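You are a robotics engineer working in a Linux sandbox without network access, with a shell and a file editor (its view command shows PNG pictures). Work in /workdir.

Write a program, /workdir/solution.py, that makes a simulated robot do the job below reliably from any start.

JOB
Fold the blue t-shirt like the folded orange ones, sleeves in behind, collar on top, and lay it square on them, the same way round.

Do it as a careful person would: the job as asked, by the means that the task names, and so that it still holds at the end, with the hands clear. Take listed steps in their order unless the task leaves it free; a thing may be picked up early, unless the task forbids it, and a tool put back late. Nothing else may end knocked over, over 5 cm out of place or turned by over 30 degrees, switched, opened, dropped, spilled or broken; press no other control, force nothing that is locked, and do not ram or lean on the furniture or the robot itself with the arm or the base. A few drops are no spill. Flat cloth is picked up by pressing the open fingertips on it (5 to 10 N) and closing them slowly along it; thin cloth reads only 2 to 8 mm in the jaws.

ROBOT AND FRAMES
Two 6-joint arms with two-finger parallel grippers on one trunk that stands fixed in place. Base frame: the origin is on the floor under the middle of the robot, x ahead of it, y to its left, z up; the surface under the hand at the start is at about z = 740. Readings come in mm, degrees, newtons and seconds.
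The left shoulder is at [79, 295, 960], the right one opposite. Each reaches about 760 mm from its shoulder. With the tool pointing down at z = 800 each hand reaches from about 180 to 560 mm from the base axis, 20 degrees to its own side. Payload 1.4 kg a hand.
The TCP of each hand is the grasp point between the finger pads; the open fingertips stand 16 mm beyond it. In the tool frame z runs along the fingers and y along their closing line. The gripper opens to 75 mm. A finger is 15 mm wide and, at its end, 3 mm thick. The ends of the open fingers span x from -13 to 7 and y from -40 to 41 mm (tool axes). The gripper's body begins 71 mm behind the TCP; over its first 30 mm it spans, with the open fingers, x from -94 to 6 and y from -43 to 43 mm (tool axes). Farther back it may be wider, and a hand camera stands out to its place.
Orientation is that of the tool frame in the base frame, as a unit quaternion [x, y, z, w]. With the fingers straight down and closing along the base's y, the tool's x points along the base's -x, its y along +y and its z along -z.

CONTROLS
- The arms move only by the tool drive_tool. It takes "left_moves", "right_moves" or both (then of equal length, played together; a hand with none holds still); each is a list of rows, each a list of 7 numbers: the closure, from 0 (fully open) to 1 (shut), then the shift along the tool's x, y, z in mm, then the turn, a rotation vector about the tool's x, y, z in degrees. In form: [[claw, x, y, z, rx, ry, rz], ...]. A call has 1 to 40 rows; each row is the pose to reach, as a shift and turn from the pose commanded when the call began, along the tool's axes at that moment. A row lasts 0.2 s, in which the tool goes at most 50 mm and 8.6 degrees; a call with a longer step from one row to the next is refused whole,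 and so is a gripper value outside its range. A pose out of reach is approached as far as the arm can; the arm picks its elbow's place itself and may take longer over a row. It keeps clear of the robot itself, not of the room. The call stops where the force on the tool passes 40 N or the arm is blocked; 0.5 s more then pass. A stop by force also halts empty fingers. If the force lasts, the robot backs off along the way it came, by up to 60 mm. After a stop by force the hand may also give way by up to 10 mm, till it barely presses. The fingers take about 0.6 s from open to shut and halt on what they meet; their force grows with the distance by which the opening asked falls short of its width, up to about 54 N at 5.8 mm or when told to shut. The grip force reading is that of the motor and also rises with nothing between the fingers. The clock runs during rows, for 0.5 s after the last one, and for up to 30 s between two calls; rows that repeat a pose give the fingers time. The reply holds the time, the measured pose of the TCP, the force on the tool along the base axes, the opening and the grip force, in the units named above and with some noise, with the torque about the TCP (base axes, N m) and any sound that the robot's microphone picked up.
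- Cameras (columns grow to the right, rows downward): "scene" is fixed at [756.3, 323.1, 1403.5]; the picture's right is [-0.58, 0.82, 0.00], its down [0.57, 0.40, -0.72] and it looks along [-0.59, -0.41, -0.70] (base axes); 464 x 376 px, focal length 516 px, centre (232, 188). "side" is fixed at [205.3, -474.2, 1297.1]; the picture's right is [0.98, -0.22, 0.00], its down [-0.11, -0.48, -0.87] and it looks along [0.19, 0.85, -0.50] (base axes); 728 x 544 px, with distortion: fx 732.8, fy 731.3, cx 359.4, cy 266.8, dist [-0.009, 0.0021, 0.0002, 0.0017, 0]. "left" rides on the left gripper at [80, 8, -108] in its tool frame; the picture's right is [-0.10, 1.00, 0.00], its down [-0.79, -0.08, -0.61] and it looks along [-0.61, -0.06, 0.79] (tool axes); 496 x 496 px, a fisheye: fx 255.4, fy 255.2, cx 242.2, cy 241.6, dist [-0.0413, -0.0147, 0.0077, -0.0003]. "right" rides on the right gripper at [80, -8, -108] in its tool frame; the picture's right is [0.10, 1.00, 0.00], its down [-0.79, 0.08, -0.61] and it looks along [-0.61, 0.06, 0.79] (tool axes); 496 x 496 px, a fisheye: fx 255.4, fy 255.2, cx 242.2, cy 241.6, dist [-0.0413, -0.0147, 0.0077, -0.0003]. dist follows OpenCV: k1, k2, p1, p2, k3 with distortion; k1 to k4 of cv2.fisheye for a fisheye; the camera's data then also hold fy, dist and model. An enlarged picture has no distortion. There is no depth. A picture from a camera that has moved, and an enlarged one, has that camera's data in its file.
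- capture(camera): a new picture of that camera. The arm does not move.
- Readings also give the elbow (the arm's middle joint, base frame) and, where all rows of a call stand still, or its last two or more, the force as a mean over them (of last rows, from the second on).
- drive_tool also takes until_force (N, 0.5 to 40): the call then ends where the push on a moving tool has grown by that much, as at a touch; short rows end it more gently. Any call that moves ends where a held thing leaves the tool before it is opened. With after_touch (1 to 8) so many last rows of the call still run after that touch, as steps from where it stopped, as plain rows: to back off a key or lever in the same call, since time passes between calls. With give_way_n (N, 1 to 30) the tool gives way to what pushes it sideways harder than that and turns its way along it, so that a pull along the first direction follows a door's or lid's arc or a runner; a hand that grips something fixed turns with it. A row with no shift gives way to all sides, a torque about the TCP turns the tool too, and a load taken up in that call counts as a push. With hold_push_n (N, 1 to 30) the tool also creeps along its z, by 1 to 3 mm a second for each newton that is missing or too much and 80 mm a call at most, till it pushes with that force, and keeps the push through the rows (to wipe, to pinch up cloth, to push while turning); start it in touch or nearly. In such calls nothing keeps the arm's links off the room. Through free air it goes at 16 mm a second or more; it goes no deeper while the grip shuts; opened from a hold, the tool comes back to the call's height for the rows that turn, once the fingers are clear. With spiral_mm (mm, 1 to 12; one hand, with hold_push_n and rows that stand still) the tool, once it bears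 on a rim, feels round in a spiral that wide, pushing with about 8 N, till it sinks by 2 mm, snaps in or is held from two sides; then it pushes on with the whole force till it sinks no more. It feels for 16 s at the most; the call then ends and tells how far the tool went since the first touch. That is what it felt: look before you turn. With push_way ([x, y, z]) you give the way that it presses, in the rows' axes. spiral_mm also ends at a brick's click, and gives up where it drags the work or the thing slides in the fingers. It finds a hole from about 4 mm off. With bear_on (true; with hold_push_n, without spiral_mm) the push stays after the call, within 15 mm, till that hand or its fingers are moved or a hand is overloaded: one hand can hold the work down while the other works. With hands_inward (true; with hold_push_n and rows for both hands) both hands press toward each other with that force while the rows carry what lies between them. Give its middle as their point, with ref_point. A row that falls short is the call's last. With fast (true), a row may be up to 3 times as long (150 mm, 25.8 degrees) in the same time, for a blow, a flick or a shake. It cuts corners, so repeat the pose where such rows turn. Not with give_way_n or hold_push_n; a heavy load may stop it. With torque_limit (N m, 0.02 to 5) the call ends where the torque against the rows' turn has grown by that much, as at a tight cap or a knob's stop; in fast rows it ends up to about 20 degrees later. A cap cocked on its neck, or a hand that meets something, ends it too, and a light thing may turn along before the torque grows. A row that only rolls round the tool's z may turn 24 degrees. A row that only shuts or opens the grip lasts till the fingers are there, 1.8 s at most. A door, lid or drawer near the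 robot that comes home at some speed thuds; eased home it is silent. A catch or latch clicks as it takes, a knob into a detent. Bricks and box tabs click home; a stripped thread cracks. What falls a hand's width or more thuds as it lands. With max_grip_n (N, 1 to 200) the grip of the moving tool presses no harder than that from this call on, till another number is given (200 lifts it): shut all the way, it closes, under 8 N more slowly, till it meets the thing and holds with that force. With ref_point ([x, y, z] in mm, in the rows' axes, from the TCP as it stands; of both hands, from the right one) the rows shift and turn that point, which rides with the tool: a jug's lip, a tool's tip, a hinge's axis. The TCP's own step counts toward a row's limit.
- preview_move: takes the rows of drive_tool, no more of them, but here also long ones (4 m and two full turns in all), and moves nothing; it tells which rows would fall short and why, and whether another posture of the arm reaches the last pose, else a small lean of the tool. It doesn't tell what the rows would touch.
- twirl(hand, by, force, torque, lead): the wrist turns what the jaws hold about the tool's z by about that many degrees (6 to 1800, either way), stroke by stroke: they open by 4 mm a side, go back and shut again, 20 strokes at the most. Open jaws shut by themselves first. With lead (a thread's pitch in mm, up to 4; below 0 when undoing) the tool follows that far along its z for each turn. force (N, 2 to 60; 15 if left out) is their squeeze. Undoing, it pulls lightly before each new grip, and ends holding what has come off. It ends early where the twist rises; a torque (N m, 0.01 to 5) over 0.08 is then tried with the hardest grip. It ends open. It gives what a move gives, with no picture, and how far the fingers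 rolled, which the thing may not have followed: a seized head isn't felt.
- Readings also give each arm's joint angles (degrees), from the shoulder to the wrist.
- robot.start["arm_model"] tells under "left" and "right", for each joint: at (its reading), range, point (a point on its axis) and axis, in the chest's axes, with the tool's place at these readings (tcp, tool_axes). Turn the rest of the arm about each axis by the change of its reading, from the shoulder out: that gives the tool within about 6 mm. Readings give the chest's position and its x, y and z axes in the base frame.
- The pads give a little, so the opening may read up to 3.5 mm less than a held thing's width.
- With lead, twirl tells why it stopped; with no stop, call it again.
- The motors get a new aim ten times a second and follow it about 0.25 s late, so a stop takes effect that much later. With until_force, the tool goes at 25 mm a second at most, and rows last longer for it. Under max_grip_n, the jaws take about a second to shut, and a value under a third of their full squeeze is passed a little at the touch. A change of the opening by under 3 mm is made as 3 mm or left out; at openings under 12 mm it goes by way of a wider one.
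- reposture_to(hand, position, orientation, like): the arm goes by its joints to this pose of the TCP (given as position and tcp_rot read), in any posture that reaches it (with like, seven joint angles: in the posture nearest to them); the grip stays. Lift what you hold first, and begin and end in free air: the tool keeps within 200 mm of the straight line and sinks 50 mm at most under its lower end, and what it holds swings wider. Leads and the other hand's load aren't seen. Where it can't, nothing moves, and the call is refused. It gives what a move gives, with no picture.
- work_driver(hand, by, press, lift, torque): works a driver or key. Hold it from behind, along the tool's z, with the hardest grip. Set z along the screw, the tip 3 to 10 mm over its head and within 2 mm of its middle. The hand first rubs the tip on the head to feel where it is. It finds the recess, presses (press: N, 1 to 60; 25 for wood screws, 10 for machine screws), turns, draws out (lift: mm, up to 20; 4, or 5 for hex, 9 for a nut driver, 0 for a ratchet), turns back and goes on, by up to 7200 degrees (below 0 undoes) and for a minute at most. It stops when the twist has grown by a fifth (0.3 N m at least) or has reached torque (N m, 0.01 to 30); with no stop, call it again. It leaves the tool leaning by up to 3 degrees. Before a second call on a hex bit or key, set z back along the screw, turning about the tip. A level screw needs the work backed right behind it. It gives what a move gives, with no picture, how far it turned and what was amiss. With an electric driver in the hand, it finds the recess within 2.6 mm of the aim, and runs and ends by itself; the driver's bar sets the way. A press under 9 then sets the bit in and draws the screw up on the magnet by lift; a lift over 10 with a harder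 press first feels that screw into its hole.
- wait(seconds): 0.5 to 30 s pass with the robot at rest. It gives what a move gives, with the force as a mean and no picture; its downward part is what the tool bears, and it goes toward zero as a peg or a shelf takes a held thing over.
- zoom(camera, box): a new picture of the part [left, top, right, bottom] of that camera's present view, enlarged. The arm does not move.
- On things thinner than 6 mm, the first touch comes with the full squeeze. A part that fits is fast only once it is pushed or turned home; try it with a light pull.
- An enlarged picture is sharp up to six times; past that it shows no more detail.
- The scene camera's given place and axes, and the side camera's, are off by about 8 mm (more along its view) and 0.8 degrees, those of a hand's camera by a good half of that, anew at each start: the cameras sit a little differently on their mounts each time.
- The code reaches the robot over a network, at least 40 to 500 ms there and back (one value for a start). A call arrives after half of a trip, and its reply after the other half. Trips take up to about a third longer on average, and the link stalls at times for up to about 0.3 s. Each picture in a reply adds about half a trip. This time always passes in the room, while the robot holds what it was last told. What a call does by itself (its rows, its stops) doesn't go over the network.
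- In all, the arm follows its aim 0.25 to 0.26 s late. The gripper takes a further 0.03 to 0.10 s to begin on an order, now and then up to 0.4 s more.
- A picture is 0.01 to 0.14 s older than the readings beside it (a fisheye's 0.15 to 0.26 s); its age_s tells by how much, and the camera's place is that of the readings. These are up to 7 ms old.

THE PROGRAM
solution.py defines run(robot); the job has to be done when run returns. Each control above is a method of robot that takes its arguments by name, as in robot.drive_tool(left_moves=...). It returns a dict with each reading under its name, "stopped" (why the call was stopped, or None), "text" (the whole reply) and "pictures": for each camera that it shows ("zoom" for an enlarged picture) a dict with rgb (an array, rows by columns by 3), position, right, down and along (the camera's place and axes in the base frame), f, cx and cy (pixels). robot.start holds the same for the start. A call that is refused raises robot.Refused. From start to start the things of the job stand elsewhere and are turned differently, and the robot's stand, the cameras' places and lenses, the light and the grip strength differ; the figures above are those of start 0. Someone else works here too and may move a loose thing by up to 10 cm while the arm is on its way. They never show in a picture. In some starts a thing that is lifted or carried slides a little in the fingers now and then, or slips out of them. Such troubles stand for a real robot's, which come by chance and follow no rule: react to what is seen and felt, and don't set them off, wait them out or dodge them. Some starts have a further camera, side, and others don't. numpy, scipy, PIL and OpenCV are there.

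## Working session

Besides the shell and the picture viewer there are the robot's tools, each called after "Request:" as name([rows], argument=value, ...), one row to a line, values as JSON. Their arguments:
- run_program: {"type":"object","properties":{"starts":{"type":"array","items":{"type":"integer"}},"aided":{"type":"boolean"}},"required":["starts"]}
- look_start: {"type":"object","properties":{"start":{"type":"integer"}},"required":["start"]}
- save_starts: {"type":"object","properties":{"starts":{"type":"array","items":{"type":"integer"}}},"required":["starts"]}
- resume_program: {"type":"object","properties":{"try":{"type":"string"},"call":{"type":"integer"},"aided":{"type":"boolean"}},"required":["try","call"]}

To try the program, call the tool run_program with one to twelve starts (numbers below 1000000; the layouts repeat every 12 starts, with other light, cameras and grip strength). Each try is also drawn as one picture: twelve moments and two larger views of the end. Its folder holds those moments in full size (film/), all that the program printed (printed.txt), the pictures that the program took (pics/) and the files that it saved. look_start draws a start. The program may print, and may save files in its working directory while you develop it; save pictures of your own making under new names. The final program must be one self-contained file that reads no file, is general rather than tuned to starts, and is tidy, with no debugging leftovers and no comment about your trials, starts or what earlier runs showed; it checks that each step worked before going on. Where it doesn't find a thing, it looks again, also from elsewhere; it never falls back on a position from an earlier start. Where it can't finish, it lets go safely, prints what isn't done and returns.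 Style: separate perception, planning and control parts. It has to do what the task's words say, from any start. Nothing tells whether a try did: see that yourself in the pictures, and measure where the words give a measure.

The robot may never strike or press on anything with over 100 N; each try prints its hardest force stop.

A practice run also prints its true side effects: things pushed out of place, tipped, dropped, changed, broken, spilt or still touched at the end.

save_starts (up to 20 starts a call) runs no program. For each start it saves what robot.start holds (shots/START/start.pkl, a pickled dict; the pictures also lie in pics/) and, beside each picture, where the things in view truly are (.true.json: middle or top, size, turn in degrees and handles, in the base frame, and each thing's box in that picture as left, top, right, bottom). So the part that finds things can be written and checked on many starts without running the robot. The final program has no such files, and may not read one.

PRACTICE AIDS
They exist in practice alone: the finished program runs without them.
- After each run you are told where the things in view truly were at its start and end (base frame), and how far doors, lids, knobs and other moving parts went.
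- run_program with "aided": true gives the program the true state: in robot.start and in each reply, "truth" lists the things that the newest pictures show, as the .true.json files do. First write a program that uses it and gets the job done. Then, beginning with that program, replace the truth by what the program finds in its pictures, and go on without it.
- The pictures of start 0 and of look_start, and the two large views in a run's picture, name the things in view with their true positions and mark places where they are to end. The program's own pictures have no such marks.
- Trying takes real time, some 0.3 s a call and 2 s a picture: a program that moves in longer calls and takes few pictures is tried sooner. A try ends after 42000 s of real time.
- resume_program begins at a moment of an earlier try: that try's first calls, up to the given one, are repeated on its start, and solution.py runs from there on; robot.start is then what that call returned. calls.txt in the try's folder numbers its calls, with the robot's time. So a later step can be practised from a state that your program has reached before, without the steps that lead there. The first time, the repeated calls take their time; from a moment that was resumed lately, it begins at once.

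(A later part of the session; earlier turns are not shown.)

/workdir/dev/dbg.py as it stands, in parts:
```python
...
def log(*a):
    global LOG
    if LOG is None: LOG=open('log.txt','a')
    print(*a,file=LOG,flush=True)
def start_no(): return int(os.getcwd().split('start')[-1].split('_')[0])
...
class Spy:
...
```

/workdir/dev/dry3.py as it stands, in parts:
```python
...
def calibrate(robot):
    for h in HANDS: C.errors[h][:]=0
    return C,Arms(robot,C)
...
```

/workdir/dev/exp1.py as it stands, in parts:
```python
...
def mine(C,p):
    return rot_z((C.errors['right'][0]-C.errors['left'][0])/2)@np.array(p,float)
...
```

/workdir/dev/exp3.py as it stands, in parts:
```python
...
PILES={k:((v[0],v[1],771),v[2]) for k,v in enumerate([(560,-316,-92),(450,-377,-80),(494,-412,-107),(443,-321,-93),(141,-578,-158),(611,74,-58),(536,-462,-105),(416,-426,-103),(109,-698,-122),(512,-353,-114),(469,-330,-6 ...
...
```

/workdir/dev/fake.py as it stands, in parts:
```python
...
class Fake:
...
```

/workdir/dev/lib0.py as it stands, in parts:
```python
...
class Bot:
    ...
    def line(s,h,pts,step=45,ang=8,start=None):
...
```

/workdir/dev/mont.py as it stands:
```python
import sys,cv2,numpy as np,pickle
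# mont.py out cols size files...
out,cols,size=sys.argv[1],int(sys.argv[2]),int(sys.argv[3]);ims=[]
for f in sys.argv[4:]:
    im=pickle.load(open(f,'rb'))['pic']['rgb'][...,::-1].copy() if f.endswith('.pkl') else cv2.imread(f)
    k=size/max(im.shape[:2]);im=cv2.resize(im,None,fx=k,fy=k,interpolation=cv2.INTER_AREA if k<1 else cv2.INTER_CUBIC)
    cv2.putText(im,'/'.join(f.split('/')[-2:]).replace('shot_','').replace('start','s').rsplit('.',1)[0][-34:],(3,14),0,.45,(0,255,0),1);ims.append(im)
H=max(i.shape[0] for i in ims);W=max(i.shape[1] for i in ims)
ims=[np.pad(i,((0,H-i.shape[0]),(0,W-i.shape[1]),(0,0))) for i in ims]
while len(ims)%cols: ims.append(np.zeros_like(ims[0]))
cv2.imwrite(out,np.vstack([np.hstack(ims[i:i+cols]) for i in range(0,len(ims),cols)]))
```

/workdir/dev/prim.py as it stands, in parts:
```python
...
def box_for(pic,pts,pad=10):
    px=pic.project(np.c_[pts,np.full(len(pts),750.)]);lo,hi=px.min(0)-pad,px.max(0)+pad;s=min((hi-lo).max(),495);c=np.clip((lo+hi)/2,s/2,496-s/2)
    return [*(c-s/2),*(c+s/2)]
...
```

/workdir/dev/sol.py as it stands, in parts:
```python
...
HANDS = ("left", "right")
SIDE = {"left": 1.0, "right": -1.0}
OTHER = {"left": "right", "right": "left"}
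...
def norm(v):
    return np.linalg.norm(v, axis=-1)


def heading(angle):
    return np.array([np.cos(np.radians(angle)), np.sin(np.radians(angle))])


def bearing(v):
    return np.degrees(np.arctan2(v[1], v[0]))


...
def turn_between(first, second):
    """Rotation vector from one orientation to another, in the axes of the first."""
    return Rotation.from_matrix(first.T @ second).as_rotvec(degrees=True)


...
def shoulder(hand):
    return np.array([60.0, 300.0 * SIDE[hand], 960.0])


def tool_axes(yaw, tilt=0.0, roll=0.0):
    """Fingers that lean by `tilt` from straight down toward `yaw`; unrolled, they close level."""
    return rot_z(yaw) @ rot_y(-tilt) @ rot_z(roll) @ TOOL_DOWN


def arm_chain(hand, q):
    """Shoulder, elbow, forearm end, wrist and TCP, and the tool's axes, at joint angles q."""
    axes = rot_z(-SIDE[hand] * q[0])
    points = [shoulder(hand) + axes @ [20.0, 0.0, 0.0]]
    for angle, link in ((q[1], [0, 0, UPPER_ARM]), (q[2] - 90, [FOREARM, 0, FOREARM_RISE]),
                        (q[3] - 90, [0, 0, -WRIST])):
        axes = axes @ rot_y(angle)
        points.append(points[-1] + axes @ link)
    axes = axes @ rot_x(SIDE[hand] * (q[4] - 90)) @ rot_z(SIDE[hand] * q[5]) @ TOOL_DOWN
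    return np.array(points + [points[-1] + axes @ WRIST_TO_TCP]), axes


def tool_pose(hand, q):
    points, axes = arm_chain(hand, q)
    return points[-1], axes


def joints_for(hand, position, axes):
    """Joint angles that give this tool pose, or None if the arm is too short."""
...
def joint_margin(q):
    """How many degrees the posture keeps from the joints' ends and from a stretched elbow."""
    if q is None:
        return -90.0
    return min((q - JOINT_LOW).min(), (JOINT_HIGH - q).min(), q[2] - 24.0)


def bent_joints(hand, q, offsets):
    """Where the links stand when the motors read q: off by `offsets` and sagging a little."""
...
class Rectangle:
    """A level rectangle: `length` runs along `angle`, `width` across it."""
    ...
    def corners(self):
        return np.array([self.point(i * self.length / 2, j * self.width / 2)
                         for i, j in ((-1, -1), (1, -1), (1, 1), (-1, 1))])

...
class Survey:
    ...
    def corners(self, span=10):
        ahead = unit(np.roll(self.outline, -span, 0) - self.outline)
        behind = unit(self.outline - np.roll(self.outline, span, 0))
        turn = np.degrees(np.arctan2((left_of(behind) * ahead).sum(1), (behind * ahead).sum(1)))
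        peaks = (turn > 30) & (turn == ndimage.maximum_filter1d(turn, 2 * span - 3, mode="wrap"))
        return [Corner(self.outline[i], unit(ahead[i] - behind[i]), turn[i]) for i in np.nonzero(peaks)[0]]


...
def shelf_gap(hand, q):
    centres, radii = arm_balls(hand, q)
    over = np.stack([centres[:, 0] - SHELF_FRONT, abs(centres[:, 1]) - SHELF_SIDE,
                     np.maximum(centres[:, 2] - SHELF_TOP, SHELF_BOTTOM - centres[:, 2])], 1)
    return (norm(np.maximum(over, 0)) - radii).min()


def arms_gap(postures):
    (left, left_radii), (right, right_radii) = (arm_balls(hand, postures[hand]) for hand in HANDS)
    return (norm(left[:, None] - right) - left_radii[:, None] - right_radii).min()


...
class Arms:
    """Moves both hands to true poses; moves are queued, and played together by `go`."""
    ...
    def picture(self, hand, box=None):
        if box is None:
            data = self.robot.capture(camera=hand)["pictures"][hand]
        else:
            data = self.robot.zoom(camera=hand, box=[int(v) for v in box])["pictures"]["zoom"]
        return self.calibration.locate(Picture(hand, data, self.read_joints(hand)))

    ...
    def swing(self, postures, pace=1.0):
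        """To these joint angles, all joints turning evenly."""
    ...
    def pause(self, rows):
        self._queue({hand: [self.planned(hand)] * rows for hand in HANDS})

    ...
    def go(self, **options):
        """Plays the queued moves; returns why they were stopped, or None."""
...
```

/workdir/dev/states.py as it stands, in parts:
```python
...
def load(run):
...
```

View /tmp/m.png

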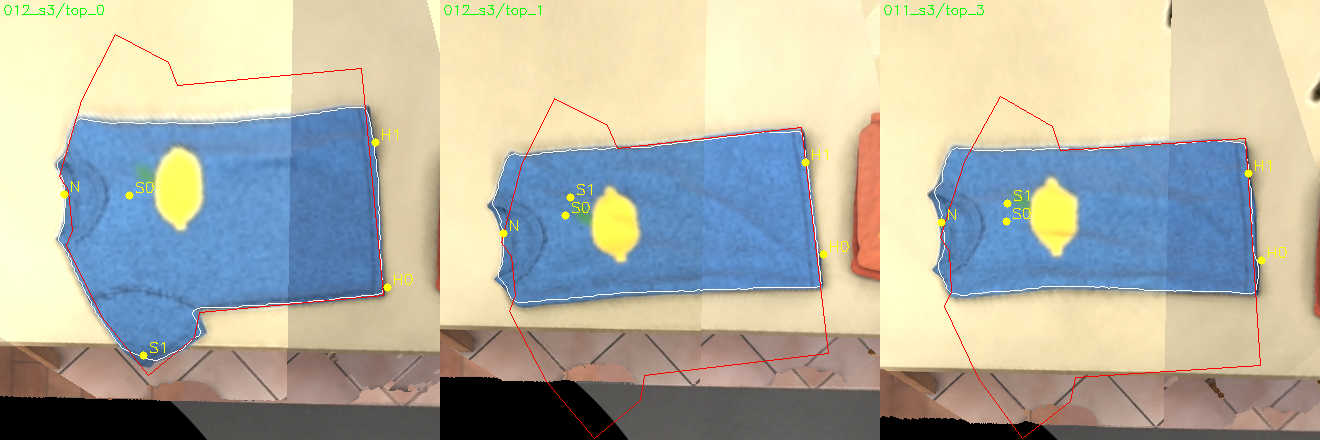

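```bash
cd /workdir
cat > dev/exp7.py <<'E'
"""pile pictures and a map of what the robot keeps clear of"""
from prim import *
def rows_to(A,h,q0,q1,n):
    o,F=A.aim[h];out=[];Q=np.linspace(q0,q1,n+1)[1:]
    for q in Q:
        p,R=tool_pose(h,q);out.append([0.,*map(float,F.T@(p-o)),*map(float,turn_between(F,R))])
    return out,Q
def random_q(rng,h,lo,hi):
    while True:
        p=rng.uniform(lo,hi)*[1,SIDE[h],1];yaw=bearing(p-shoulder(h))+rng.uniform(-115,115)
        q=joints_for(h,p,tool_axes(yaw,rng.uniform(0,50)))
        if joint_margin(q)>3: return q
def run(robot):
    robot=Spy(robot);st=start_no();C,A=calibrate(robot)
    o=[t for t in robot.start['truth']+robot.truth if 'orange' in t['name']];log(o)
    import exp3
    c=mine(C,exp3.PILES[st%12][0])[:2];h='right' if c[1]<0 else 'left'
    az=bearing(np.r_[c,0]-shoulder(h));r=norm(c-shoulder(h)[:2]);box=Rectangle(c,0,340,340).corners()
    for k,(back,z,tilt,da) in enumerate(((60,1230,0,0),(0,1150,-15,0),(-40,1200,-25,25))):
        for extra in range(0,300,20):
            p=np.r_[shoulder(h)[:2]+max(r-back-extra,250)*heading(az+da),z];q=joints_for(h,p,tool_axes(az,tilt))
            if joint_margin(q)>4: break
        else: continue
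        A.swing({h:q,OTHER[h]:np.array([20,-16,85,85,90,0.])},pace=2);A.pause(2);A.go()
        for g in (h,OTHER[h]) if k==0 else (h,):
            pic=A.picture(g);A.picture(g,box_for(pic,box))
    rng=np.random.default_rng(st);t0=time.time();out=open('preview.pkl','wb');raw=robot.r
    def go_raw(Q):
        A.swing({k:bent_joints(k,Q[k],C.errors[k][:6]) for k in HANDS},pace=2);A.pause(2);A.go()
    for mode in('body','arms'):
        h=HANDS[st%2]
        Q={k:np.array([20.,0,85,80,90,0]) for k in HANDS}
        if mode=='body': Q[OTHER[h]][0]=-40
        go_raw(Q);Q={k:joints_for(k,*A.aim[k]) for k in HANDS};t0=time.time();n=0
        while time.time()-t0<150 and n<400:
            if mode=='body': goal={h:random_q(rng,h,[60,-250,756],[380,620,1100]) if n%3 else random_q(rng,h,[-150,350,756],[300,800,1000])}
            else:
                while True:
                    goal={k:random_q(rng,k,[300,-250,756],[650,300,1100 if n%2 else 800]) for k in HANDS}
                    if -60<arms_gap(goal)<25 and min(shelf_gap(k,goal[k]) for k in HANDS)>30: break
            R={k:rows_to(A,k,Q[k],goal[k],24) for k in goal}
            try: r=raw.preview_move(**{k+'_moves':R[k][0] for k in R});text=r['text']
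            except robot.Refused as e: text='REFUSED '+str(e);r={}
            pickle.dump((mode,{k:R[k][1] for k in R},Q,text),out);n+=1
            if n<6: log(mode,{k:v for k,v in r.items() if k!='truth'})
        out.flush();log(mode,n,time.time()-t0)
E
cat > solution.py <<'E'
import sys
sys.path.insert(0,'/workdir/dev')
from exp7 import run
E
cat > dev/dry7.py <<'E'
import os,sys;sys.path.insert(0,'/workdir/dev')
os.makedirs('/tmp/x_start3',exist_ok=True);os.chdir('/tmp/x_start3');open('log.txt','w')
from fake import *
import exp7
C=pickle.load(open('/workdir/runs/009_start3/cal.pkl','rb'))
exp7.calibrate=lambda robot:(C,Arms(robot,C))
Fake.preview_move=lambda s,**k:{'text':'ok'}
exp7.run(Fake(3));print(open('log.txt').read()[-2500:])
E
time python dev/dry7.py; grep -n PILES dev/exp3.py | cut -c1-400
```

```text
[{'name': 'folded orange t-shirt', 'centre': [443.0, -321.0, 771.0], 'size': [215.0, 244.0, 21.0], 'yaw': -93.0, 'tilt': 0, 'foot_top_z': [761.0, 781.0]}, {'name': 'folded orange t-shirt', 'centre': [441.0, -320.0, 750.0], 'size': [215.0, 244.0, 21.0], 'yaw': -96.0, 'tilt': 0, 'foot_top_z': [738.0, 762.0]}, {'name': 'folded orange t-shirt', 'centre': [443.0, -321.0, 771.0], 'size': [215.0, 244.0, 21.0], 'yaw': -93.0, 'tilt': 0, 'foot_top_z': [761.0, 781.0]}, {'name': 'folded orange t-shirt', 'centre': [441.0, -320.0, 750.0], 'size': [215.0, 244.0, 21.0], 'yaw': -96.0, 'tilt': 0, 'foot_top_z': [738.0, 762.0]}]
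#1 drive_tool t=2.2 real=0/0 rows=7 {'fast': True} L [273, 479, 1062] F[0, 0, 0] w5.0 R [322, -205, 1062] F[0, 0, 0] w5.0 
body {'text': 'ok'}
body {'text': 'ok'}
body {'text': 'ok'}
body {'text': 'ok'}
body {'text': 'ok'}
body 400 0.8568146228790283
#2 drive_tool t=4.2 real=0/1 rows=6 {'fast': True} L [322, 205, 1062] F[0, 0, 0] w5.0 R [322, -205, 1062] F[0, 0, 0] w5.0 
arms {'text': 'ok'}
arms {'text': 'ok'}
arms {'text': 'ok'}
arms {'text': 'ok'}
arms {'text': 'ok'}
arms 400 2.6066536903381348

2:PILES={k:((v[0],v[1],771),v[2]) for k,v in enumerate([(560,-316,-92),(450,-377,-80),(494,-412,-107),(443,-321,-93),(141,-578,-158),(611,74,-58),(536,-462,-105),(416,-426,-103),(109,-698,-122),(512,-353,-114),(469,-330,-65),(569,-292,-111)])}
73:    t=[dict(zip(('centre','yaw'),PILES[st%12]))]
real	0m4.158s
user	0m4.088s
sys	0m0.133s
```

```bash
cd /workdir; sed -i 's/((60,1230,0,0),(0,1150,-15,0),(-40,1200,-25,25))/((20,1100,35,0),(-80,1050,30,0),(-100,1200,55,12))/' dev/exp7.py; python dev/dry7.py | grep -v body | tail -24 | cut -c1-200
```

```text
[{'name': 'folded orange t-shirt', 'centre': [443.0, -321.0, 771.0], 'size': [215.0, 244.0, 21.0], 'yaw': -93.0, 'tilt': 0, 'foot_top_z': [761.0, 781.0]}, {'name': 'folded orange t-shirt', 'centre': [
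#1 drive_tool t=1.8 real=0/0 rows=5 {'fast': True} L [265, 228, 1122] F[0, 0, 0] w5.0 R [429, -323, 1107] F[0, 0, 0] w5.0 
#2 capture right real=0
#3 zoom right real=0
#4 capture left real=0
#5 zoom left real=0
#6 drive_tool t=3.4 real=0/0 rows=4 {'fast': True} L [265, 228, 1122] F[0, 0, 0] w5.0 R [528, -329, 1057] F[0, 0, 0] w5.0 
#7 capture right real=0
#8 zoom right real=0
#9 drive_tool t=5.0 real=0/0 rows=4 {'fast': True} L [265, 228, 1122] F[0, 0, 0] w5.0 R [541, -228, 1212] F[0, 0, 0] w5.0 
#10 capture right real=0
#11 zoom right real=0
#12 drive_tool t=7.0 real=0/0 rows=6 {'fast': True} L [273, 479, 1062] F[0, 0, 0] w5.0 R [322, -205, 1062] F[0, 0, 0] w5.0 
#13 drive_tool t=9.0 real=0/1 rows=6 {'fast': True} L [322, 205, 1062] F[0, 0, 0] w5.0 R [322, -205, 1062] F[0, 0, 0] w5.0 
arms {'text': 'ok'}
arms {'text': 'ok'}
arms {'text': 'ok'}
arms {'text': 'ok'}
arms {'text': 'ok'}
arms 400 2.6766412258148193
```

Request:
run_program(starts=[0,1,2,3,4,5,6,7,8,9,10,11], aided=true)

```text
start 0: the program ran to its end; ended at 182 s after 831 calls; force stops 0; side effects: none; picture: runs/013_start0/film.png
truly, at the start (base frame, mm): blue t-shirt middle [490.0, 77.0, 766.0], its own corners (two of the hem, then the upper outer ends) [[435.0, 53.0, 746.0], [461.0, 101.0, 742.0], [500.0, 44.0, 741.0], [486.0, 223.0, 747.0]], the middle of its top edge [529.0, 116.0, 742.0], 20% lying open; folded orange t-shirt middle [560.0, -316.0, 771.0], turned -92.0 degrees; folded orange t-shirt middle [557.0, -315.0, 750.0], turned -95.0 degrees
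truly, at the end (base frame, mm): blue t-shirt middle [490.0, 77.0, 766.0], its own corners (two of the hem, then the upper outer ends) [[435.0, 53.0, 746.0], [461.0, 101.0, 742.0], [500.0, 44.0, 741.0], [486.0, 223.0, 747.0]], the middle of its top edge [529.0, 116.0, 742.0], 20% lying open; folded orange t-shirt middle [560.0, -316.0, 771.0], turned -92.0 degrees; folded orange t-shirt middle [557.0, -315.0, 750.0], turned -95.0 degrees

start 1: the program ran to its end; ended at 394 s after 810 calls; force stops 0; side effects: none; picture: runs/013_start1/film.png
truly, at the start (base frame, mm): blue t-shirt middle [498.0, 130.0, 766.0], its own corners (two of the hem, then the upper outer ends) [[442.0, 109.0, 746.0], [471.0, 155.0, 742.0], [507.0, 96.0, 741.0], [504.0, 276.0, 747.0]], the middle of its top edge [540.0, 166.0, 742.0], 20% lying open; folded orange t-shirt middle [450.0, -377.0, 771.0], turned -80.0 degrees; folded orange t-shirt middle [450.0, -367.0, 750.0], turned -83.0 degrees
truly, at the end (base frame, mm): blue t-shirt middle [498.0, 130.0, 766.0], its own corners (two of the hem, then the upper outer ends) [[442.0, 109.0, 746.0], [471.0, 155.0, 742.0], [507.0, 96.0, 741.0], [504.0, 276.0, 747.0]], the middle of its top edge [540.0, 166.0, 742.0], 20% lying open; folded orange t-shirt middle [450.0, -377.0, 771.0], turned -80.0 degrees; folded orange t-shirt middle [450.0, -367.0, 750.0], turned -83.0 degrees

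start 2: the program ran to its end; ended at 107 s after 831 calls; force stops 0; side effects: none; picture: runs/013_start2/film.png
truly, at the start (base frame, mm): blue t-shirt middle [445.0, -49.0, 766.0], its own corners (two of the hem, then the upper outer ends) [[386.0, -50.0, 746.0], [428.0, -17.0, 742.0], [442.0, -84.0, 741.0], [498.0, 87.0, 747.0]], the middle of its top edge [497.0, -29.0, 742.0], 20% lying open; folded orange t-shirt middle [494.0, -412.0, 771.0], turned -107.0 degrees; folded orange t-shirt middle [492.0, -409.0, 750.0], turned -110.0 degrees
truly, at the end (base frame, mm): blue t-shirt middle [445.0, -49.0, 766.0], its own corners (two of the hem, then the upper outer ends) [[386.0, -50.0, 746.0], [428.0, -17.0, 742.0], [442.0, -84.0, 741.0], [498.0, 87.0, 747.0]], the middle of its top edge [497.0, -29.0, 742.0], 20% lying open; folded orange t-shirt middle [494.0, -412.0, 771.0], turned -107.0 degrees; folded orange t-shirt middle [492.0, -409.0, 750.0], turned -110.0 degrees

start 3: the program ran to its end; ended at 333 s after 831 calls; force stops 0; side effects: none; picture: runs/013_start3/film.png
truly, at the start (base frame, mm): blue t-shirt middle [553.0, 35.0, 766.0], its own corners (two of the hem, then the upper outer ends) [[507.0, -4.0, 746.0], [518.0, 49.0, 742.0], [572.0, 6.0, 741.0], [508.0, 174.0, 747.0]], the middle of its top edge [580.0, 83.0, 742.0], 20% lying open; folded orange t-shirt middle [443.0, -321.0, 771.0], turned -93.0 degrees; folded orange t-shirt middle [441.0, -320.0, 750.0], turned -96.0 degrees
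truly, at the end (base frame, mm): blue t-shirt middle [553.0, 35.0, 766.0], its own corners (two of the hem, then the upper outer ends) [[507.0, -4.0, 746.0], [518.0, 49.0, 742.0], [572.0, 6.0, 741.0], [508.0, 174.0, 747.0]], the middle of its top edge [580.0, 83.0, 742.0], 20% lying open; folded orange t-shirt middle [443.0, -321.0, 771.0], turned -93.0 degrees; folded orange t-shirt middle [441.0, -320.0, 750.0], turned -96.0 degrees

start 4: the program ran to its end; ended at 160 s after 831 calls; force stops 0; side effects: none; picture: runs/013_start4/film.png
truly, at the start (base frame, mm): blue t-shirt middle [459.0, -356.0, 766.0], its own corners (two of the hem, then the upper outer ends) [[419.0, -313.0, 746.0], [472.0, -321.0, 742.0], [431.0, -377.0, 741.0], [596.0, -305.0, 747.0]], the middle of its top edge [509.0, -381.0, 742.0], 20% lying open; folded orange t-shirt middle [141.0, -578.0, 771.0], turned -158.0 degrees; folded orange t-shirt middle [146.0, -572.0, 750.0], turned -161.0 degrees
truly, at the end (base frame, mm): blue t-shirt middle [459.0, -356.0, 766.0], its own corners (two of the hem, then the upper outer ends) [[419.0, -313.0, 746.0], [472.0, -321.0, 742.0], [431.0, -377.0, 741.0], [596.0, -305.0, 747.0]], the middle of its top edge [509.0, -381.0, 742.0], 20% lying open

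start 5: the program ran to its end; ended at 201 s after 831 calls; force stops 0; side effects: none; picture: runs/013_start5/film.png
truly, at the start (base frame, mm): blue t-shirt middle [392.0, 265.0, 766.0], its own corners (two of the hem, then the upper outer ends) [[383.0, 206.0, 746.0], [357.0, 253.0, 742.0], [425.0, 256.0, 741.0], [266.0, 339.0, 747.0]], the middle of its top edge [380.0, 319.0, 742.0], 20% lying open; folded orange t-shirt middle [611.0, 74.0, 771.0], turned -58.0 degrees; folded orange t-shirt middle [609.0, 73.0, 750.0], turned -61.0 degrees
truly, at the end (base frame, mm): blue t-shirt middle [392.0, 265.0, 766.0], its own corners (two of the hem, then the upper outer ends) [[383.0, 206.0, 746.0], [357.0, 253.0, 742.0], [425.0, 256.0, 741.0], [266.0, 339.0, 747.0]], the middle of its top edge [380.0, 319.0, 742.0], 20% lying open; folded orange t-shirt middle [611.0, 74.0, 771.0], turned -58.0 degrees; folded orange t-shirt middle [609.0, 73.0, 750.0], turned -61.0 degrees

start 6: the program ran to its end; ended at 117 s after 831 calls; force stops 0; side effects: none; picture: runs/013_start6/film.png
truly, at the start (base frame, mm): blue t-shirt middle [551.0, -87.0, 766.0], its own corners (two of the hem, then the upper outer ends) [[498.0, -113.0, 746.0], [521.0, -65.0, 742.0], [563.0, -120.0, 741.0], [541.0, 59.0, 747.0]], the middle of its top edge [589.0, -46.0, 742.0], 20% lying open
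truly, at the end (base frame, mm): blue t-shirt middle [551.0, -87.0, 766.0], its own corners (two of the hem, then the upper outer ends) [[498.0, -113.0, 746.0], [521.0, -65.0, 742.0], [563.0, -120.0, 741.0], [541.0, 59.0, 747.0]], the middle of its top edge [589.0, -46.0, 742.0], 20% lying open; folded orange t-shirt middle [536.0, -462.0, 771.0], turned -105.0 degrees; folded orange t-shirt middle [534.0, -460.0, 750.0], turned -108.0 degrees

start 7: the program ran to its end; ended at 314 s after 831 calls; force stops 0; side effects: none; picture: runs/013_start7/film.png
truly, at the start (base frame, mm): blue t-shirt middle [427.0, 49.0, 766.0], its own corners (two of the hem, then the upper outer ends) [[373.0, 24.0, 746.0], [397.0, 72.0, 742.0], [438.0, 16.0, 741.0], [419.0, 195.0, 747.0]], the middle of its top edge [465.0, 89.0, 742.0], 20% lying open; folded orange t-shirt middle [416.0, -426.0, 771.0], turned -103.0 degrees; folded orange t-shirt middle [415.0, -426.0, 750.0], turned -106.0 degrees
truly, at the end (base frame, mm): blue t-shirt middle [427.0, 49.0, 766.0], its own corners (two of the hem, then the upper outer ends) [[373.0, 24.0, 746.0], [397.0, 72.0, 742.0], [438.0, 16.0, 741.0], [419.0, 195.0, 747.0]], the middle of its top edge [465.0, 89.0, 742.0], 20% lying open; folded orange t-shirt middle [416.0, -426.0, 771.0], turned -103.0 degrees; folded orange t-shirt middle [415.0, -426.0, 750.0], turned -106.0 degrees

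start 8: the program ran to its end; ended at 122 s after 831 calls; force stops 0; side effects: none; picture: runs/013_start8/film.png
truly, at the start (base frame, mm): blue t-shirt middle [281.0, -335.0, 766.0], its own corners (two of the hem, then the upper outer ends) [[235.0, -296.0, 746.0], [289.0, -298.0, 742.0], [256.0, -359.0, 741.0], [410.0, -266.0, 747.0]], the middle of its top edge [333.0, -352.0, 742.0], 20% lying open; folded orange t-shirt middle [109.0, -698.0, 771.0], turned -122.0 degrees
truly, at the end (base frame, mm): blue t-shirt middle [281.0, -335.0, 766.0], its own corners (two of the hem, then the upper outer ends) [[235.0, -296.0, 746.0], [289.0, -298.0, 742.0], [256.0, -359.0, 741.0], [410.0, -266.0, 747.0]], the middle of its top edge [333.0, -352.0, 742.0], 20% lying open

start 9: the program ran to its end; ended at 128 s after 831 calls; force stops 0; side effects: none; picture: runs/013_start9/film.png
truly, at the start (base frame, mm): blue t-shirt middle [520.0, 70.0, 766.0], its own corners (two of the hem, then the upper outer ends) [[461.0, 64.0, 746.0], [500.0, 101.0, 742.0], [520.0, 35.0, 741.0], [562.0, 210.0, 747.0]], the middle of its top edge [570.0, 95.0, 742.0], 20% lying open; folded orange t-shirt middle [512.0, -353.0, 771.0], turned -114.0 degrees; folded orange t-shirt middle [511.0, -345.0, 750.0], turned -116.0 degrees
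truly, at the end (base frame, mm): blue t-shirt middle [520.0, 70.0, 766.0], its own corners (two of the hem, then the upper outer ends) [[461.0, 64.0, 746.0], [500.0, 101.0, 742.0], [520.0, 35.0, 741.0], [562.0, 210.0, 747.0]], the middle of its top edge [570.0, 95.0, 742.0], 20% lying open; folded orange t-shirt middle [512.0, -353.0, 771.0], turned -114.0 degrees; folded orange t-shirt middle [511.0, -345.0, 750.0], turned -116.0 degrees

start 10: the program ran to its end; ended at 412 s after 680 calls; force stops 0; side effects: none; picture: runs/013_start10/film.png
truly, at the start (base frame, mm): blue t-shirt middle [499.0, 90.0, 766.0], its own corners (two of the hem, then the upper outer ends) [[454.0, 50.0, 746.0], [464.0, 103.0, 742.0], [519.0, 61.0, 741.0], [452.0, 228.0, 747.0]], the middle of its top edge [525.0, 139.0, 742.0], 20% lying open; folded orange t-shirt middle [469.0, -330.0, 771.0], turned -65.0 degrees; folded orange t-shirt middle [466.0, -327.0, 750.0], turned -68.0 degrees
truly, at the end (base frame, mm): blue t-shirt middle [499.0, 90.0, 766.0], its own corners (two of the hem, then the upper outer ends) [[454.0, 50.0, 746.0], [464.0, 103.0, 742.0], [519.0, 61.0, 741.0], [452.0, 228.0, 747.0]], the middle of its top edge [525.0, 139.0, 742.0], 20% lying open; folded orange t-shirt middle [469.0, -330.0, 771.0], turned -65.0 degrees; folded orange t-shirt middle [466.0, -327.0, 750.0], turned -68.0 degrees

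start 11: the program ran to its end; ended at 393 s after 761 calls; force stops 0; side effects: none; picture: runs/013_start11/film.png
truly, at the start (base frame, mm): blue t-shirt middle [500.0, 82.0, 766.0], its own corners (two of the hem, then the upper outer ends) [[446.0, 57.0, 746.0], [470.0, 105.0, 742.0], [511.0, 49.0, 741.0], [493.0, 228.0, 747.0]], the middle of its top edge [539.0, 122.0, 742.0], 20% lying open; folded orange t-shirt middle [569.0, -292.0, 771.0], turned -111.0 degrees; folded orange t-shirt middle [568.0, -286.0, 750.0], turned -114.0 degrees
truly, at the end (base frame, mm): blue t-shirt middle [500.0, 82.0, 766.0], its own corners (two of the hem, then the upper outer ends) [[446.0, 57.0, 746.0], [470.0, 105.0, 742.0], [511.0, 49.0, 741.0], [493.0, 228.0, 747.0]], the middle of its top edge [539.0, 122.0, 742.0], 20% lying open; folded orange t-shirt middle [569.0, -292.0, 771.0], turned -111.0 degrees; folded orange t-shirt middle [568.0, -286.0, 750.0], turned -114.0 degrees
```

```bash
cd /workdir; grep -A3 -E '^(body|arms)' runs/013_start0/log.txt | cut -c1-900 | head -50; python - <<'E'
import pickle,re,collections,glob
cnt=collections.Counter()
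for f in glob.glob('/workdir/runs/013_*/preview.pkl'):
    f=open(f,'rb')
    while True:
        try: m,R,Q,t=pickle.load(f)
        except EOFError: break
        for w in re.findall(r'row \d+: ([^;]*);',t)[:1] or ['none '+re.sub(r'[\d.]+','#',t)[:80]]: cnt[m,w]+=1
for k,v in cnt.most_common(30): print(v,k)
E
```

```text
body {'stopped': None, 'text': 'every row is in reach', 'every row is in reach': '', 'pictures': {}}
body {'stopped': None, 'text': 'every row is in reach', 'every row is in reach': '', 'pictures': {}}
body {'stopped': None, 'text': 'every row is in reach', 'every row is in reach': '', 'pictures': {}}
body {'stopped': None, 'text': 'every row is in reach', 'every row is in reach': '', 'pictures': {}}
body {'stopped': None, 'text': 'every row is in reach', 'every row is in reach': '', 'pictures': {}}
body 400 92.2512595653534
#31 drive_tool t=105.0 real=1/146 rows=6 {'fast': True} L [321, 208, 1061] F[0, 1, 0] w75.1 R [322, -203, 1060] F[0, 0, -1] w75.1 
arms {'stopped': None, 'text': 'every row is in reach', 'every row is in reach': '', 'pictures': {}}
arms {'stopped': None, 'text': 'every row is in reach', 'every row is in reach': '', 'pictures': {}}
arms {'stopped': None, 'text': 'left hand would fall short: row 18, 19 (row 18: the arm would meet the other arm; short by 3.0 mm and 1.0 degrees; another posture of the arm reaches the last pose)\nright hand would fall short: row 19 (row 19: the arm would meet the other arm; short by 11.0 mm and 2.0 degrees; another posture of the arm reaches the last pose)', 'left hand would fall short': 'row 18, 19 (row 18: the arm would meet the other arm; short by 3.0 mm and 1.0 degrees; another posture of the arm reaches the last pose)', 'right hand would fall short': 'row 19 (row 19: the arm would meet the other arm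; short by 11.0 mm and 2.0 degrees; another posture of the arm reaches the last pose)', 'pictures': {}}
arms {'stopped': None, 'text': 'left hand would fall short: row 19, 20, 21 (row 19: the arm would meet the other arm; short by 21.0 mm and 3.0 degrees; no clear posture reaches the last pose from here; it does with the tool turned by [-12.0, 3.0, -8.0] degrees about the base axes)\nright hand would fall short: row 20, 21 (row 20: the arm would meet the other arm; short by 8.0 mm and 2.0 degrees; another posture of the arm reaches the last pose)', 'left hand would fall short': 'row 19, 20, 21 (row 19: the arm would meet the other arm; short by 21.0 mm and 3.0 degrees; no clear posture reaches the last pose from here; it does with the tool turned by [-12.0, 3.0, -8.0] degrees about the base axes)', 'right hand would fall short': 'row 20, 21 (row 20: the arm would meet the other arm; short by 8.0 mm and 2.0 degrees; another posture of the arm reaches the last pose)', 'pictures': {}}
arms {'stopped': None, 'text': 'every row is in reach', 'every row is in reach': '', 'pictures': {}}
arms 400 105.6549608707428
3621 ('body', 'none every row is in reach')
2667 ('arms', 'the arm would meet the other arm')
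1985 ('arms', 'none every row is in reach')
832 ('body', "the arm would meet the robot's body")
203 ('body', 'joint 6 at its end (1 is at the shoulder)')
24 ('body', 'joint 4, 6 at its end (1 is at the shoulder)')
12 ('body', 'joint 4 at its end (1 is at the shoulder)')
10 ('body', 'the arm would meet the other arm')
4 ('arms', "the arm would meet the robot's body")
```

```bash
cd /workdir; cat > dev/keep0.py <<'E'
import pickle,re,glob,sys;sys.path.insert(0,'/workdir/dev')
from sol import *
np.set_printoptions(precision=0,suppress=True,linewidth=200)
B=[];AA=[]
for fn in sorted(glob.glob('/workdir/runs/013_*/preview.pkl')):
    f=open(fn,'rb');st=int(fn.split('start')[1].split('/')[0])
    while True:
        try: m,R,Q,t=pickle.load(f)
        except EOFError: break
        bad=sorted((int(r),w,float(s)) for r,w,s in re.findall(r'\(row (\d+): ([^;]*); short by ([\d.]+)',t))
        k=bad[0][0]-1 if bad else 24
        if m=='body':
            h=list(R)[0]
            if bad and 'body' in bad[0][1]: B.append((st,h,R[h][k],1,bad[0][2]))
            if k>0: B.append((st,h,R[h][k-1],0,0))
            if bad and 'joint' in bad[0][1] and len(B)%12==0: print(h,bad[0],R[h][k],R[h][k-1])
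        else:
            if bad and 'other' in bad[0][1]: AA.append((R['left'][k],R['right'][k],1))
            if k>0: AA.append((R['left'][k-1],R['right'][k-1],0))
pickle.dump((B,AA),open('/workdir/dev/keep.pkl','wb'))
g=np.array([shelf_gap(h,q) for _,h,q,_,_ in B]);y=np.array([b[3] for b in B])
print('body bad',np.percentile(g[y==1],[0,5,25,50,75,95,100]),'ok',np.percentile(g[y==0],[0,1,5,25,50]))
g=np.array([arms_gap({'left':a,'right':b}) for a,b,_ in AA]);y=np.array([b[2] for b in AA])
print('arms bad',np.percentile(g[y==1],[0,5,25,50,75,95,99,100]),'ok',np.percentile(g[y==0],[0,1,5,25,50]))
E
python dev/keep0.py; python dev/mont.py /tmp/m.png 2 640 start0/pics/000_side.png runs/013_start4/film/05*
```

```text
left (24, 'joint 6 at its end (1 is at the shoulder)', 9.0) [-54.  15. 120.  46.  92. 107.] [-51.  14. 119.  47.  92. 102.]
left (24, 'joint 6 at its end (1 is at the shoulder)', 13.0) [-91.   8. 110.  60.  98.  77.] [-86.   8. 109.  60.  98.  73.]
left (23, 'joint 6 at its end (1 is at the shoulder)', 16.0) [-84.   9. 114.  51. 122.  78.] [-80.   9. 113.  52. 120.  74.]
right (24, 'joint 6 at its end (1 is at the shoulder)', 12.0) [-54.  29. 101.  65. 130. 114.] [-51.  28. 100.  66. 129. 109.]
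left (21, 'joint 6 at its end (1 is at the shoulder)', 11.0) [-80.  -5. 109.  76.  99.  86.] [-76.  -5. 107.  76.  99.  82.]
right (24, 'joint 6 at its end (1 is at the shoulder)', 17.0) [-85.  17. 101.  51. 132.  74.] [-80.  16. 100.  53. 130.  71.]
left (23, 'joint 6 at its end (1 is at the shoulder)', 19.0) [-80.  41.  89.  45. 128.  80.] [-75.  40.  89.  47. 127.  77.]
left (23, 'joint 6 at its end (1 is at the shoulder)', 12.0) [-70.  28. 115.  39. 102.  94.] [-67.  27. 114.  40. 101.  90.]
right (24, 'joint 6 at its end (1 is at the shoulder)', 21.0) [-98.  16. 118.  28. 121.  57.] [-93.  15. 116.  30. 119.  55.]
right (18, 'joint 4, 6 at its end (1 is at the shoulder)', 16.0) [-96.   1.  98.  77.  95.  65.] [-89.   1.  97.  77.  95.  61.]
right (22, 'joint 4, 6 at its end (1 is at the shoulder)', 15.0) [-79.  17.  87.  77. 120.  89.] [-75.  16.  87.  78. 119.  85.]
left (19, 'joint 6 at its end (1 is at the shoulder)', 20.0) [-75.  40.  84.  59. 107.  86.] [-70.  38.  84.  60. 107.  82.]
right (17, 'joint 6 at its end (1 is at the shoulder)', 18.0) [-97.   5. 113.  59.  90.  68.] [-90.   4. 111.  60.  90.  64.]
left (21, 'joint 6 at its end (1 is at the shoulder)', 18.0) [-105.    5.  114.   52.  109.   62.] [-99.   5. 113.  54. 108.  59.]
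left (24, 'joint 4 at its end (1 is at the shoulder)', 25.0) [-109.   14.   94.   41.  123.   43.] [-103.   14.   94.   43.  121.   41.]
right (18, 'joint 6 at its end (1 is at the shoulder)', 14.0) [-98. -19. 127.  67. 108.  62.] [-91. -18. 124.  67. 107.  59.]
body bad [-51. -45. -22.  -9.   9.  34. 154.] ok [-45. -40. -22.  18.  69.]
arms bad [-87. -49. -26. -14.  -4.  12.  21.  47.] ok [-86. -57. -46. -15.  -1.]
```

View /tmp/m.png

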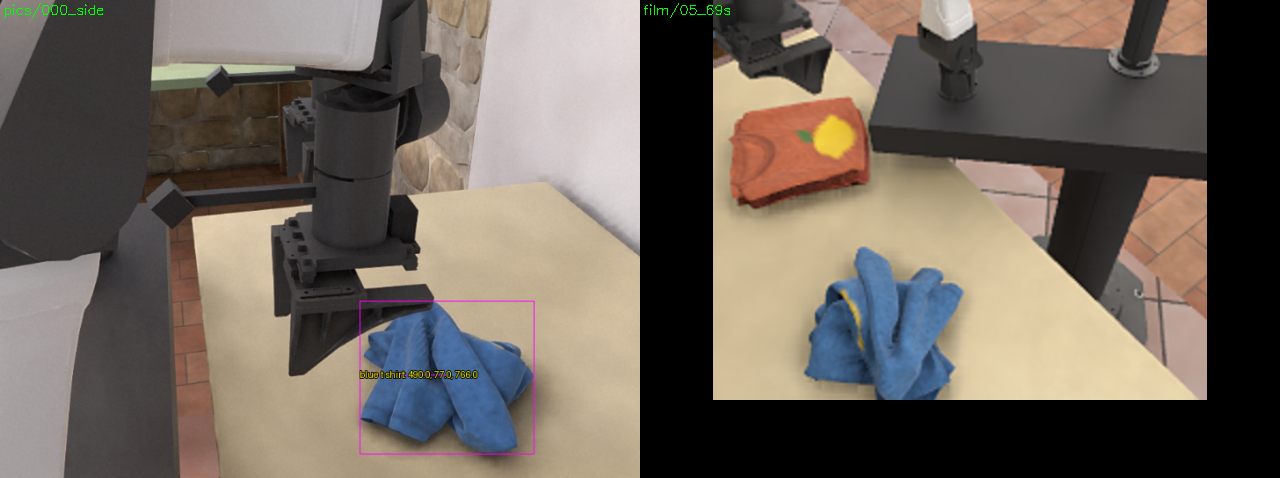

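```bash
cd /workdir; cat > dev/keep1.py <<'E'
import pickle,sys;sys.path.insert(0,'/workdir/dev')
from sol import *
from scipy.optimize import minimize
np.set_printoptions(precision=0,suppress=True,linewidth=200)
B,AA=pickle.load(open('/workdir/dev/keep.pkl','rb'))
def frames(h,q):
    P,ax=arm_chain(h,q);m=np.array([1,SIDE[h],1])
    return P,ax*m[None,:]   # tool y mirrored for the right hand
rng=np.random.default_rng(0)
B=[b for b in B if b[3] or shelf_gap(b[1],b[2])<60]
def pack(L): F=[frames(h,q) for h,q in L];return np.array([f[0] for f in F]),np.array([f[1] for f in F])
Bd=pack([(b[1],b[2]) for b in B]);By=np.array([b[3] for b in B])
AA=[AA[i] for i in rng.permutation(len(AA))[:4000]]
Ld=pack([('left',a[0]) for a in AA]);Rd=pack([('right',a[1]) for a in AA]);Ay=np.array([a[2] for a in AA])
def balls(d,H,r):
    P,ax=d;t=np.linspace(0,1,6)[:,None]
    links=np.concatenate([P[:,1:2]+t*(P[:,2:3]-P[:,1:2]),P[:,3:4]],1)
    hb=P[:,4:5]+np.einsum('nij,kj->nki',ax,H[:,:3])
    return np.concatenate([links,hb],1),np.r_[r[0],r[1],r[1],r[1],r[1],r[2],r[3],H[:,3]]
def gaps(x):
    H=x[10:].reshape(-1,4);r=x[:4];front,side,bot,top,mx,mr=x[4:10]
    c,rad=balls(Bd,H,r)
    over=np.stack([c[...,0]-front,abs(c[...,1])-side,np.maximum(c[...,2]-top,bot-c[...,2])],-1)
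    g=np.minimum(norm(np.maximum(over,0))+np.minimum(over.max(-1),0),np.hypot(c[...,0]-mx,c[...,1])-mr)-rad
    l,_=balls(Ld,H,r);rr,_=balls(Rd,H,r)
    D=np.sqrt(np.maximum((l**2).sum(-1)[:,:,None]+(rr**2).sum(-1)[:,None]-2*l@rr.transpose(0,2,1),1))-rad[:,None]-rad
    return g.min(1),D.min((1,2))
H0=np.array([[0,25,0,18],[0,-25,0,18],[-5,0,-45,40],[-60,0,-80,40],[-20,0,-85,45],[-44,0,-135,42],[30,0,-108,15],[85,0,-110,25]],float)
x0=np.r_[45,40,45,45,140,440,850,920,0,30,H0.ravel()]
def res(x):
    g,d=gaps(x);m=np.r_[g*(1-2*By),d*(1-2*Ay)]
    return np.r_[np.sqrt(np.log1p(np.logaddexp(0,-m/3)*2)+1e-9),(x-x0)/25]
x=least_squares(res,x0,x_scale=5,diff_step=None,max_nfev=40).x
print(x[:10]);print(x[10:].reshape(-1,4))
g,d=gaps(x)
for g,y in((g,By),(d,Ay)): print('bad',np.percentile(g[y==1],[0,5,25,50,75,95,99,100]),'ok',np.percentile(g[y==0],[0,1,5,25,50]),'err',np.mean((g<0)!=y))
pickle.dump(x,open('/workdir/dev/keepfit.pkl','wb'))
E
time python dev/keep1.py
```

```text
[ 78. -23.  -1.  66. 180. 453. 871. 886. -29.  24.]
[[  34.    8.   45.   -6.]
 [ -36.  -88.   23.  -13.]
 [ -22.   -2.  -28.   22.]
 [ -66.  -28.  -84.   15.]
 [ -25.  -23.  -73.   25.]
 [ -37.   10.  -90.   38.]
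 [  16.  -28. -127.    5.]
 [  65.   17. -131.    2.]]
bad [-39. -17.  -8.  -2.   7.  35.  58.  83.] ok [-30. -10.  -1.   8.  19.] err 0.16141995981245813
bad [-32. -21. -10.  -2.  10.  36.  52.  71.] ok [-97. -47. -14.   4.  15.] err 0.27
real	0m32.331s
user	0m31.707s
sys	0m4.777s
```

```bash
cd /workdir; cat > dev/keep2.py <<'E'
import pickle,sys;sys.path.insert(0,'/workdir/dev')
from sol import *
np.set_printoptions(precision=0,suppress=True,linewidth=200)
B,AA=pickle.load(open('/workdir/dev/keep.pkl','rb'))
W,H=1500,500;im=np.full((2*H,W,3),255,np.uint8)
# where do camera / wrist / tcp / elbow get to in ok and bad rows (x against z), |y|<400
for k,name in enumerate(('camera','wrist','tcp','forearm end','body front','mid forearm')):
    ox,oy=(k%3)*500,(k//3)*500;cv2.putText(im,name,(ox+10,oy+20),0,.6,(0,0,0),1)
    for x in range(0,401,100): cv2.line(im,(ox+50+x,oy),(ox+50+x,oy+499),(220,220,220));
    for z in range(800,1201,100): cv2.line(im,(ox,oy+1230-z),(ox+499,oy+1230-z),(220,220,220))
    for st,h,q,bad,s in B:
        P,ax=arm_chain(h,q);p=[P[4]+ax@[80,8*SIDE[h],-108],P[3],P[4],P[2],P[4]+ax@[-90,0,-85],(P[1]+P[2])/2][k]
        if abs(p[1])<400 and p[0]<450 and 730<p[2]<1230: cv2.circle(im,(ox+50+int(p[0]),oy+1230-int(p[2])),1+bad,(0,0,255) if bad else (0,160,0),-1)
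cv2.imwrite('/tmp/m.png',im)
E
python dev/keep2.py
```

```text
(no output)
```

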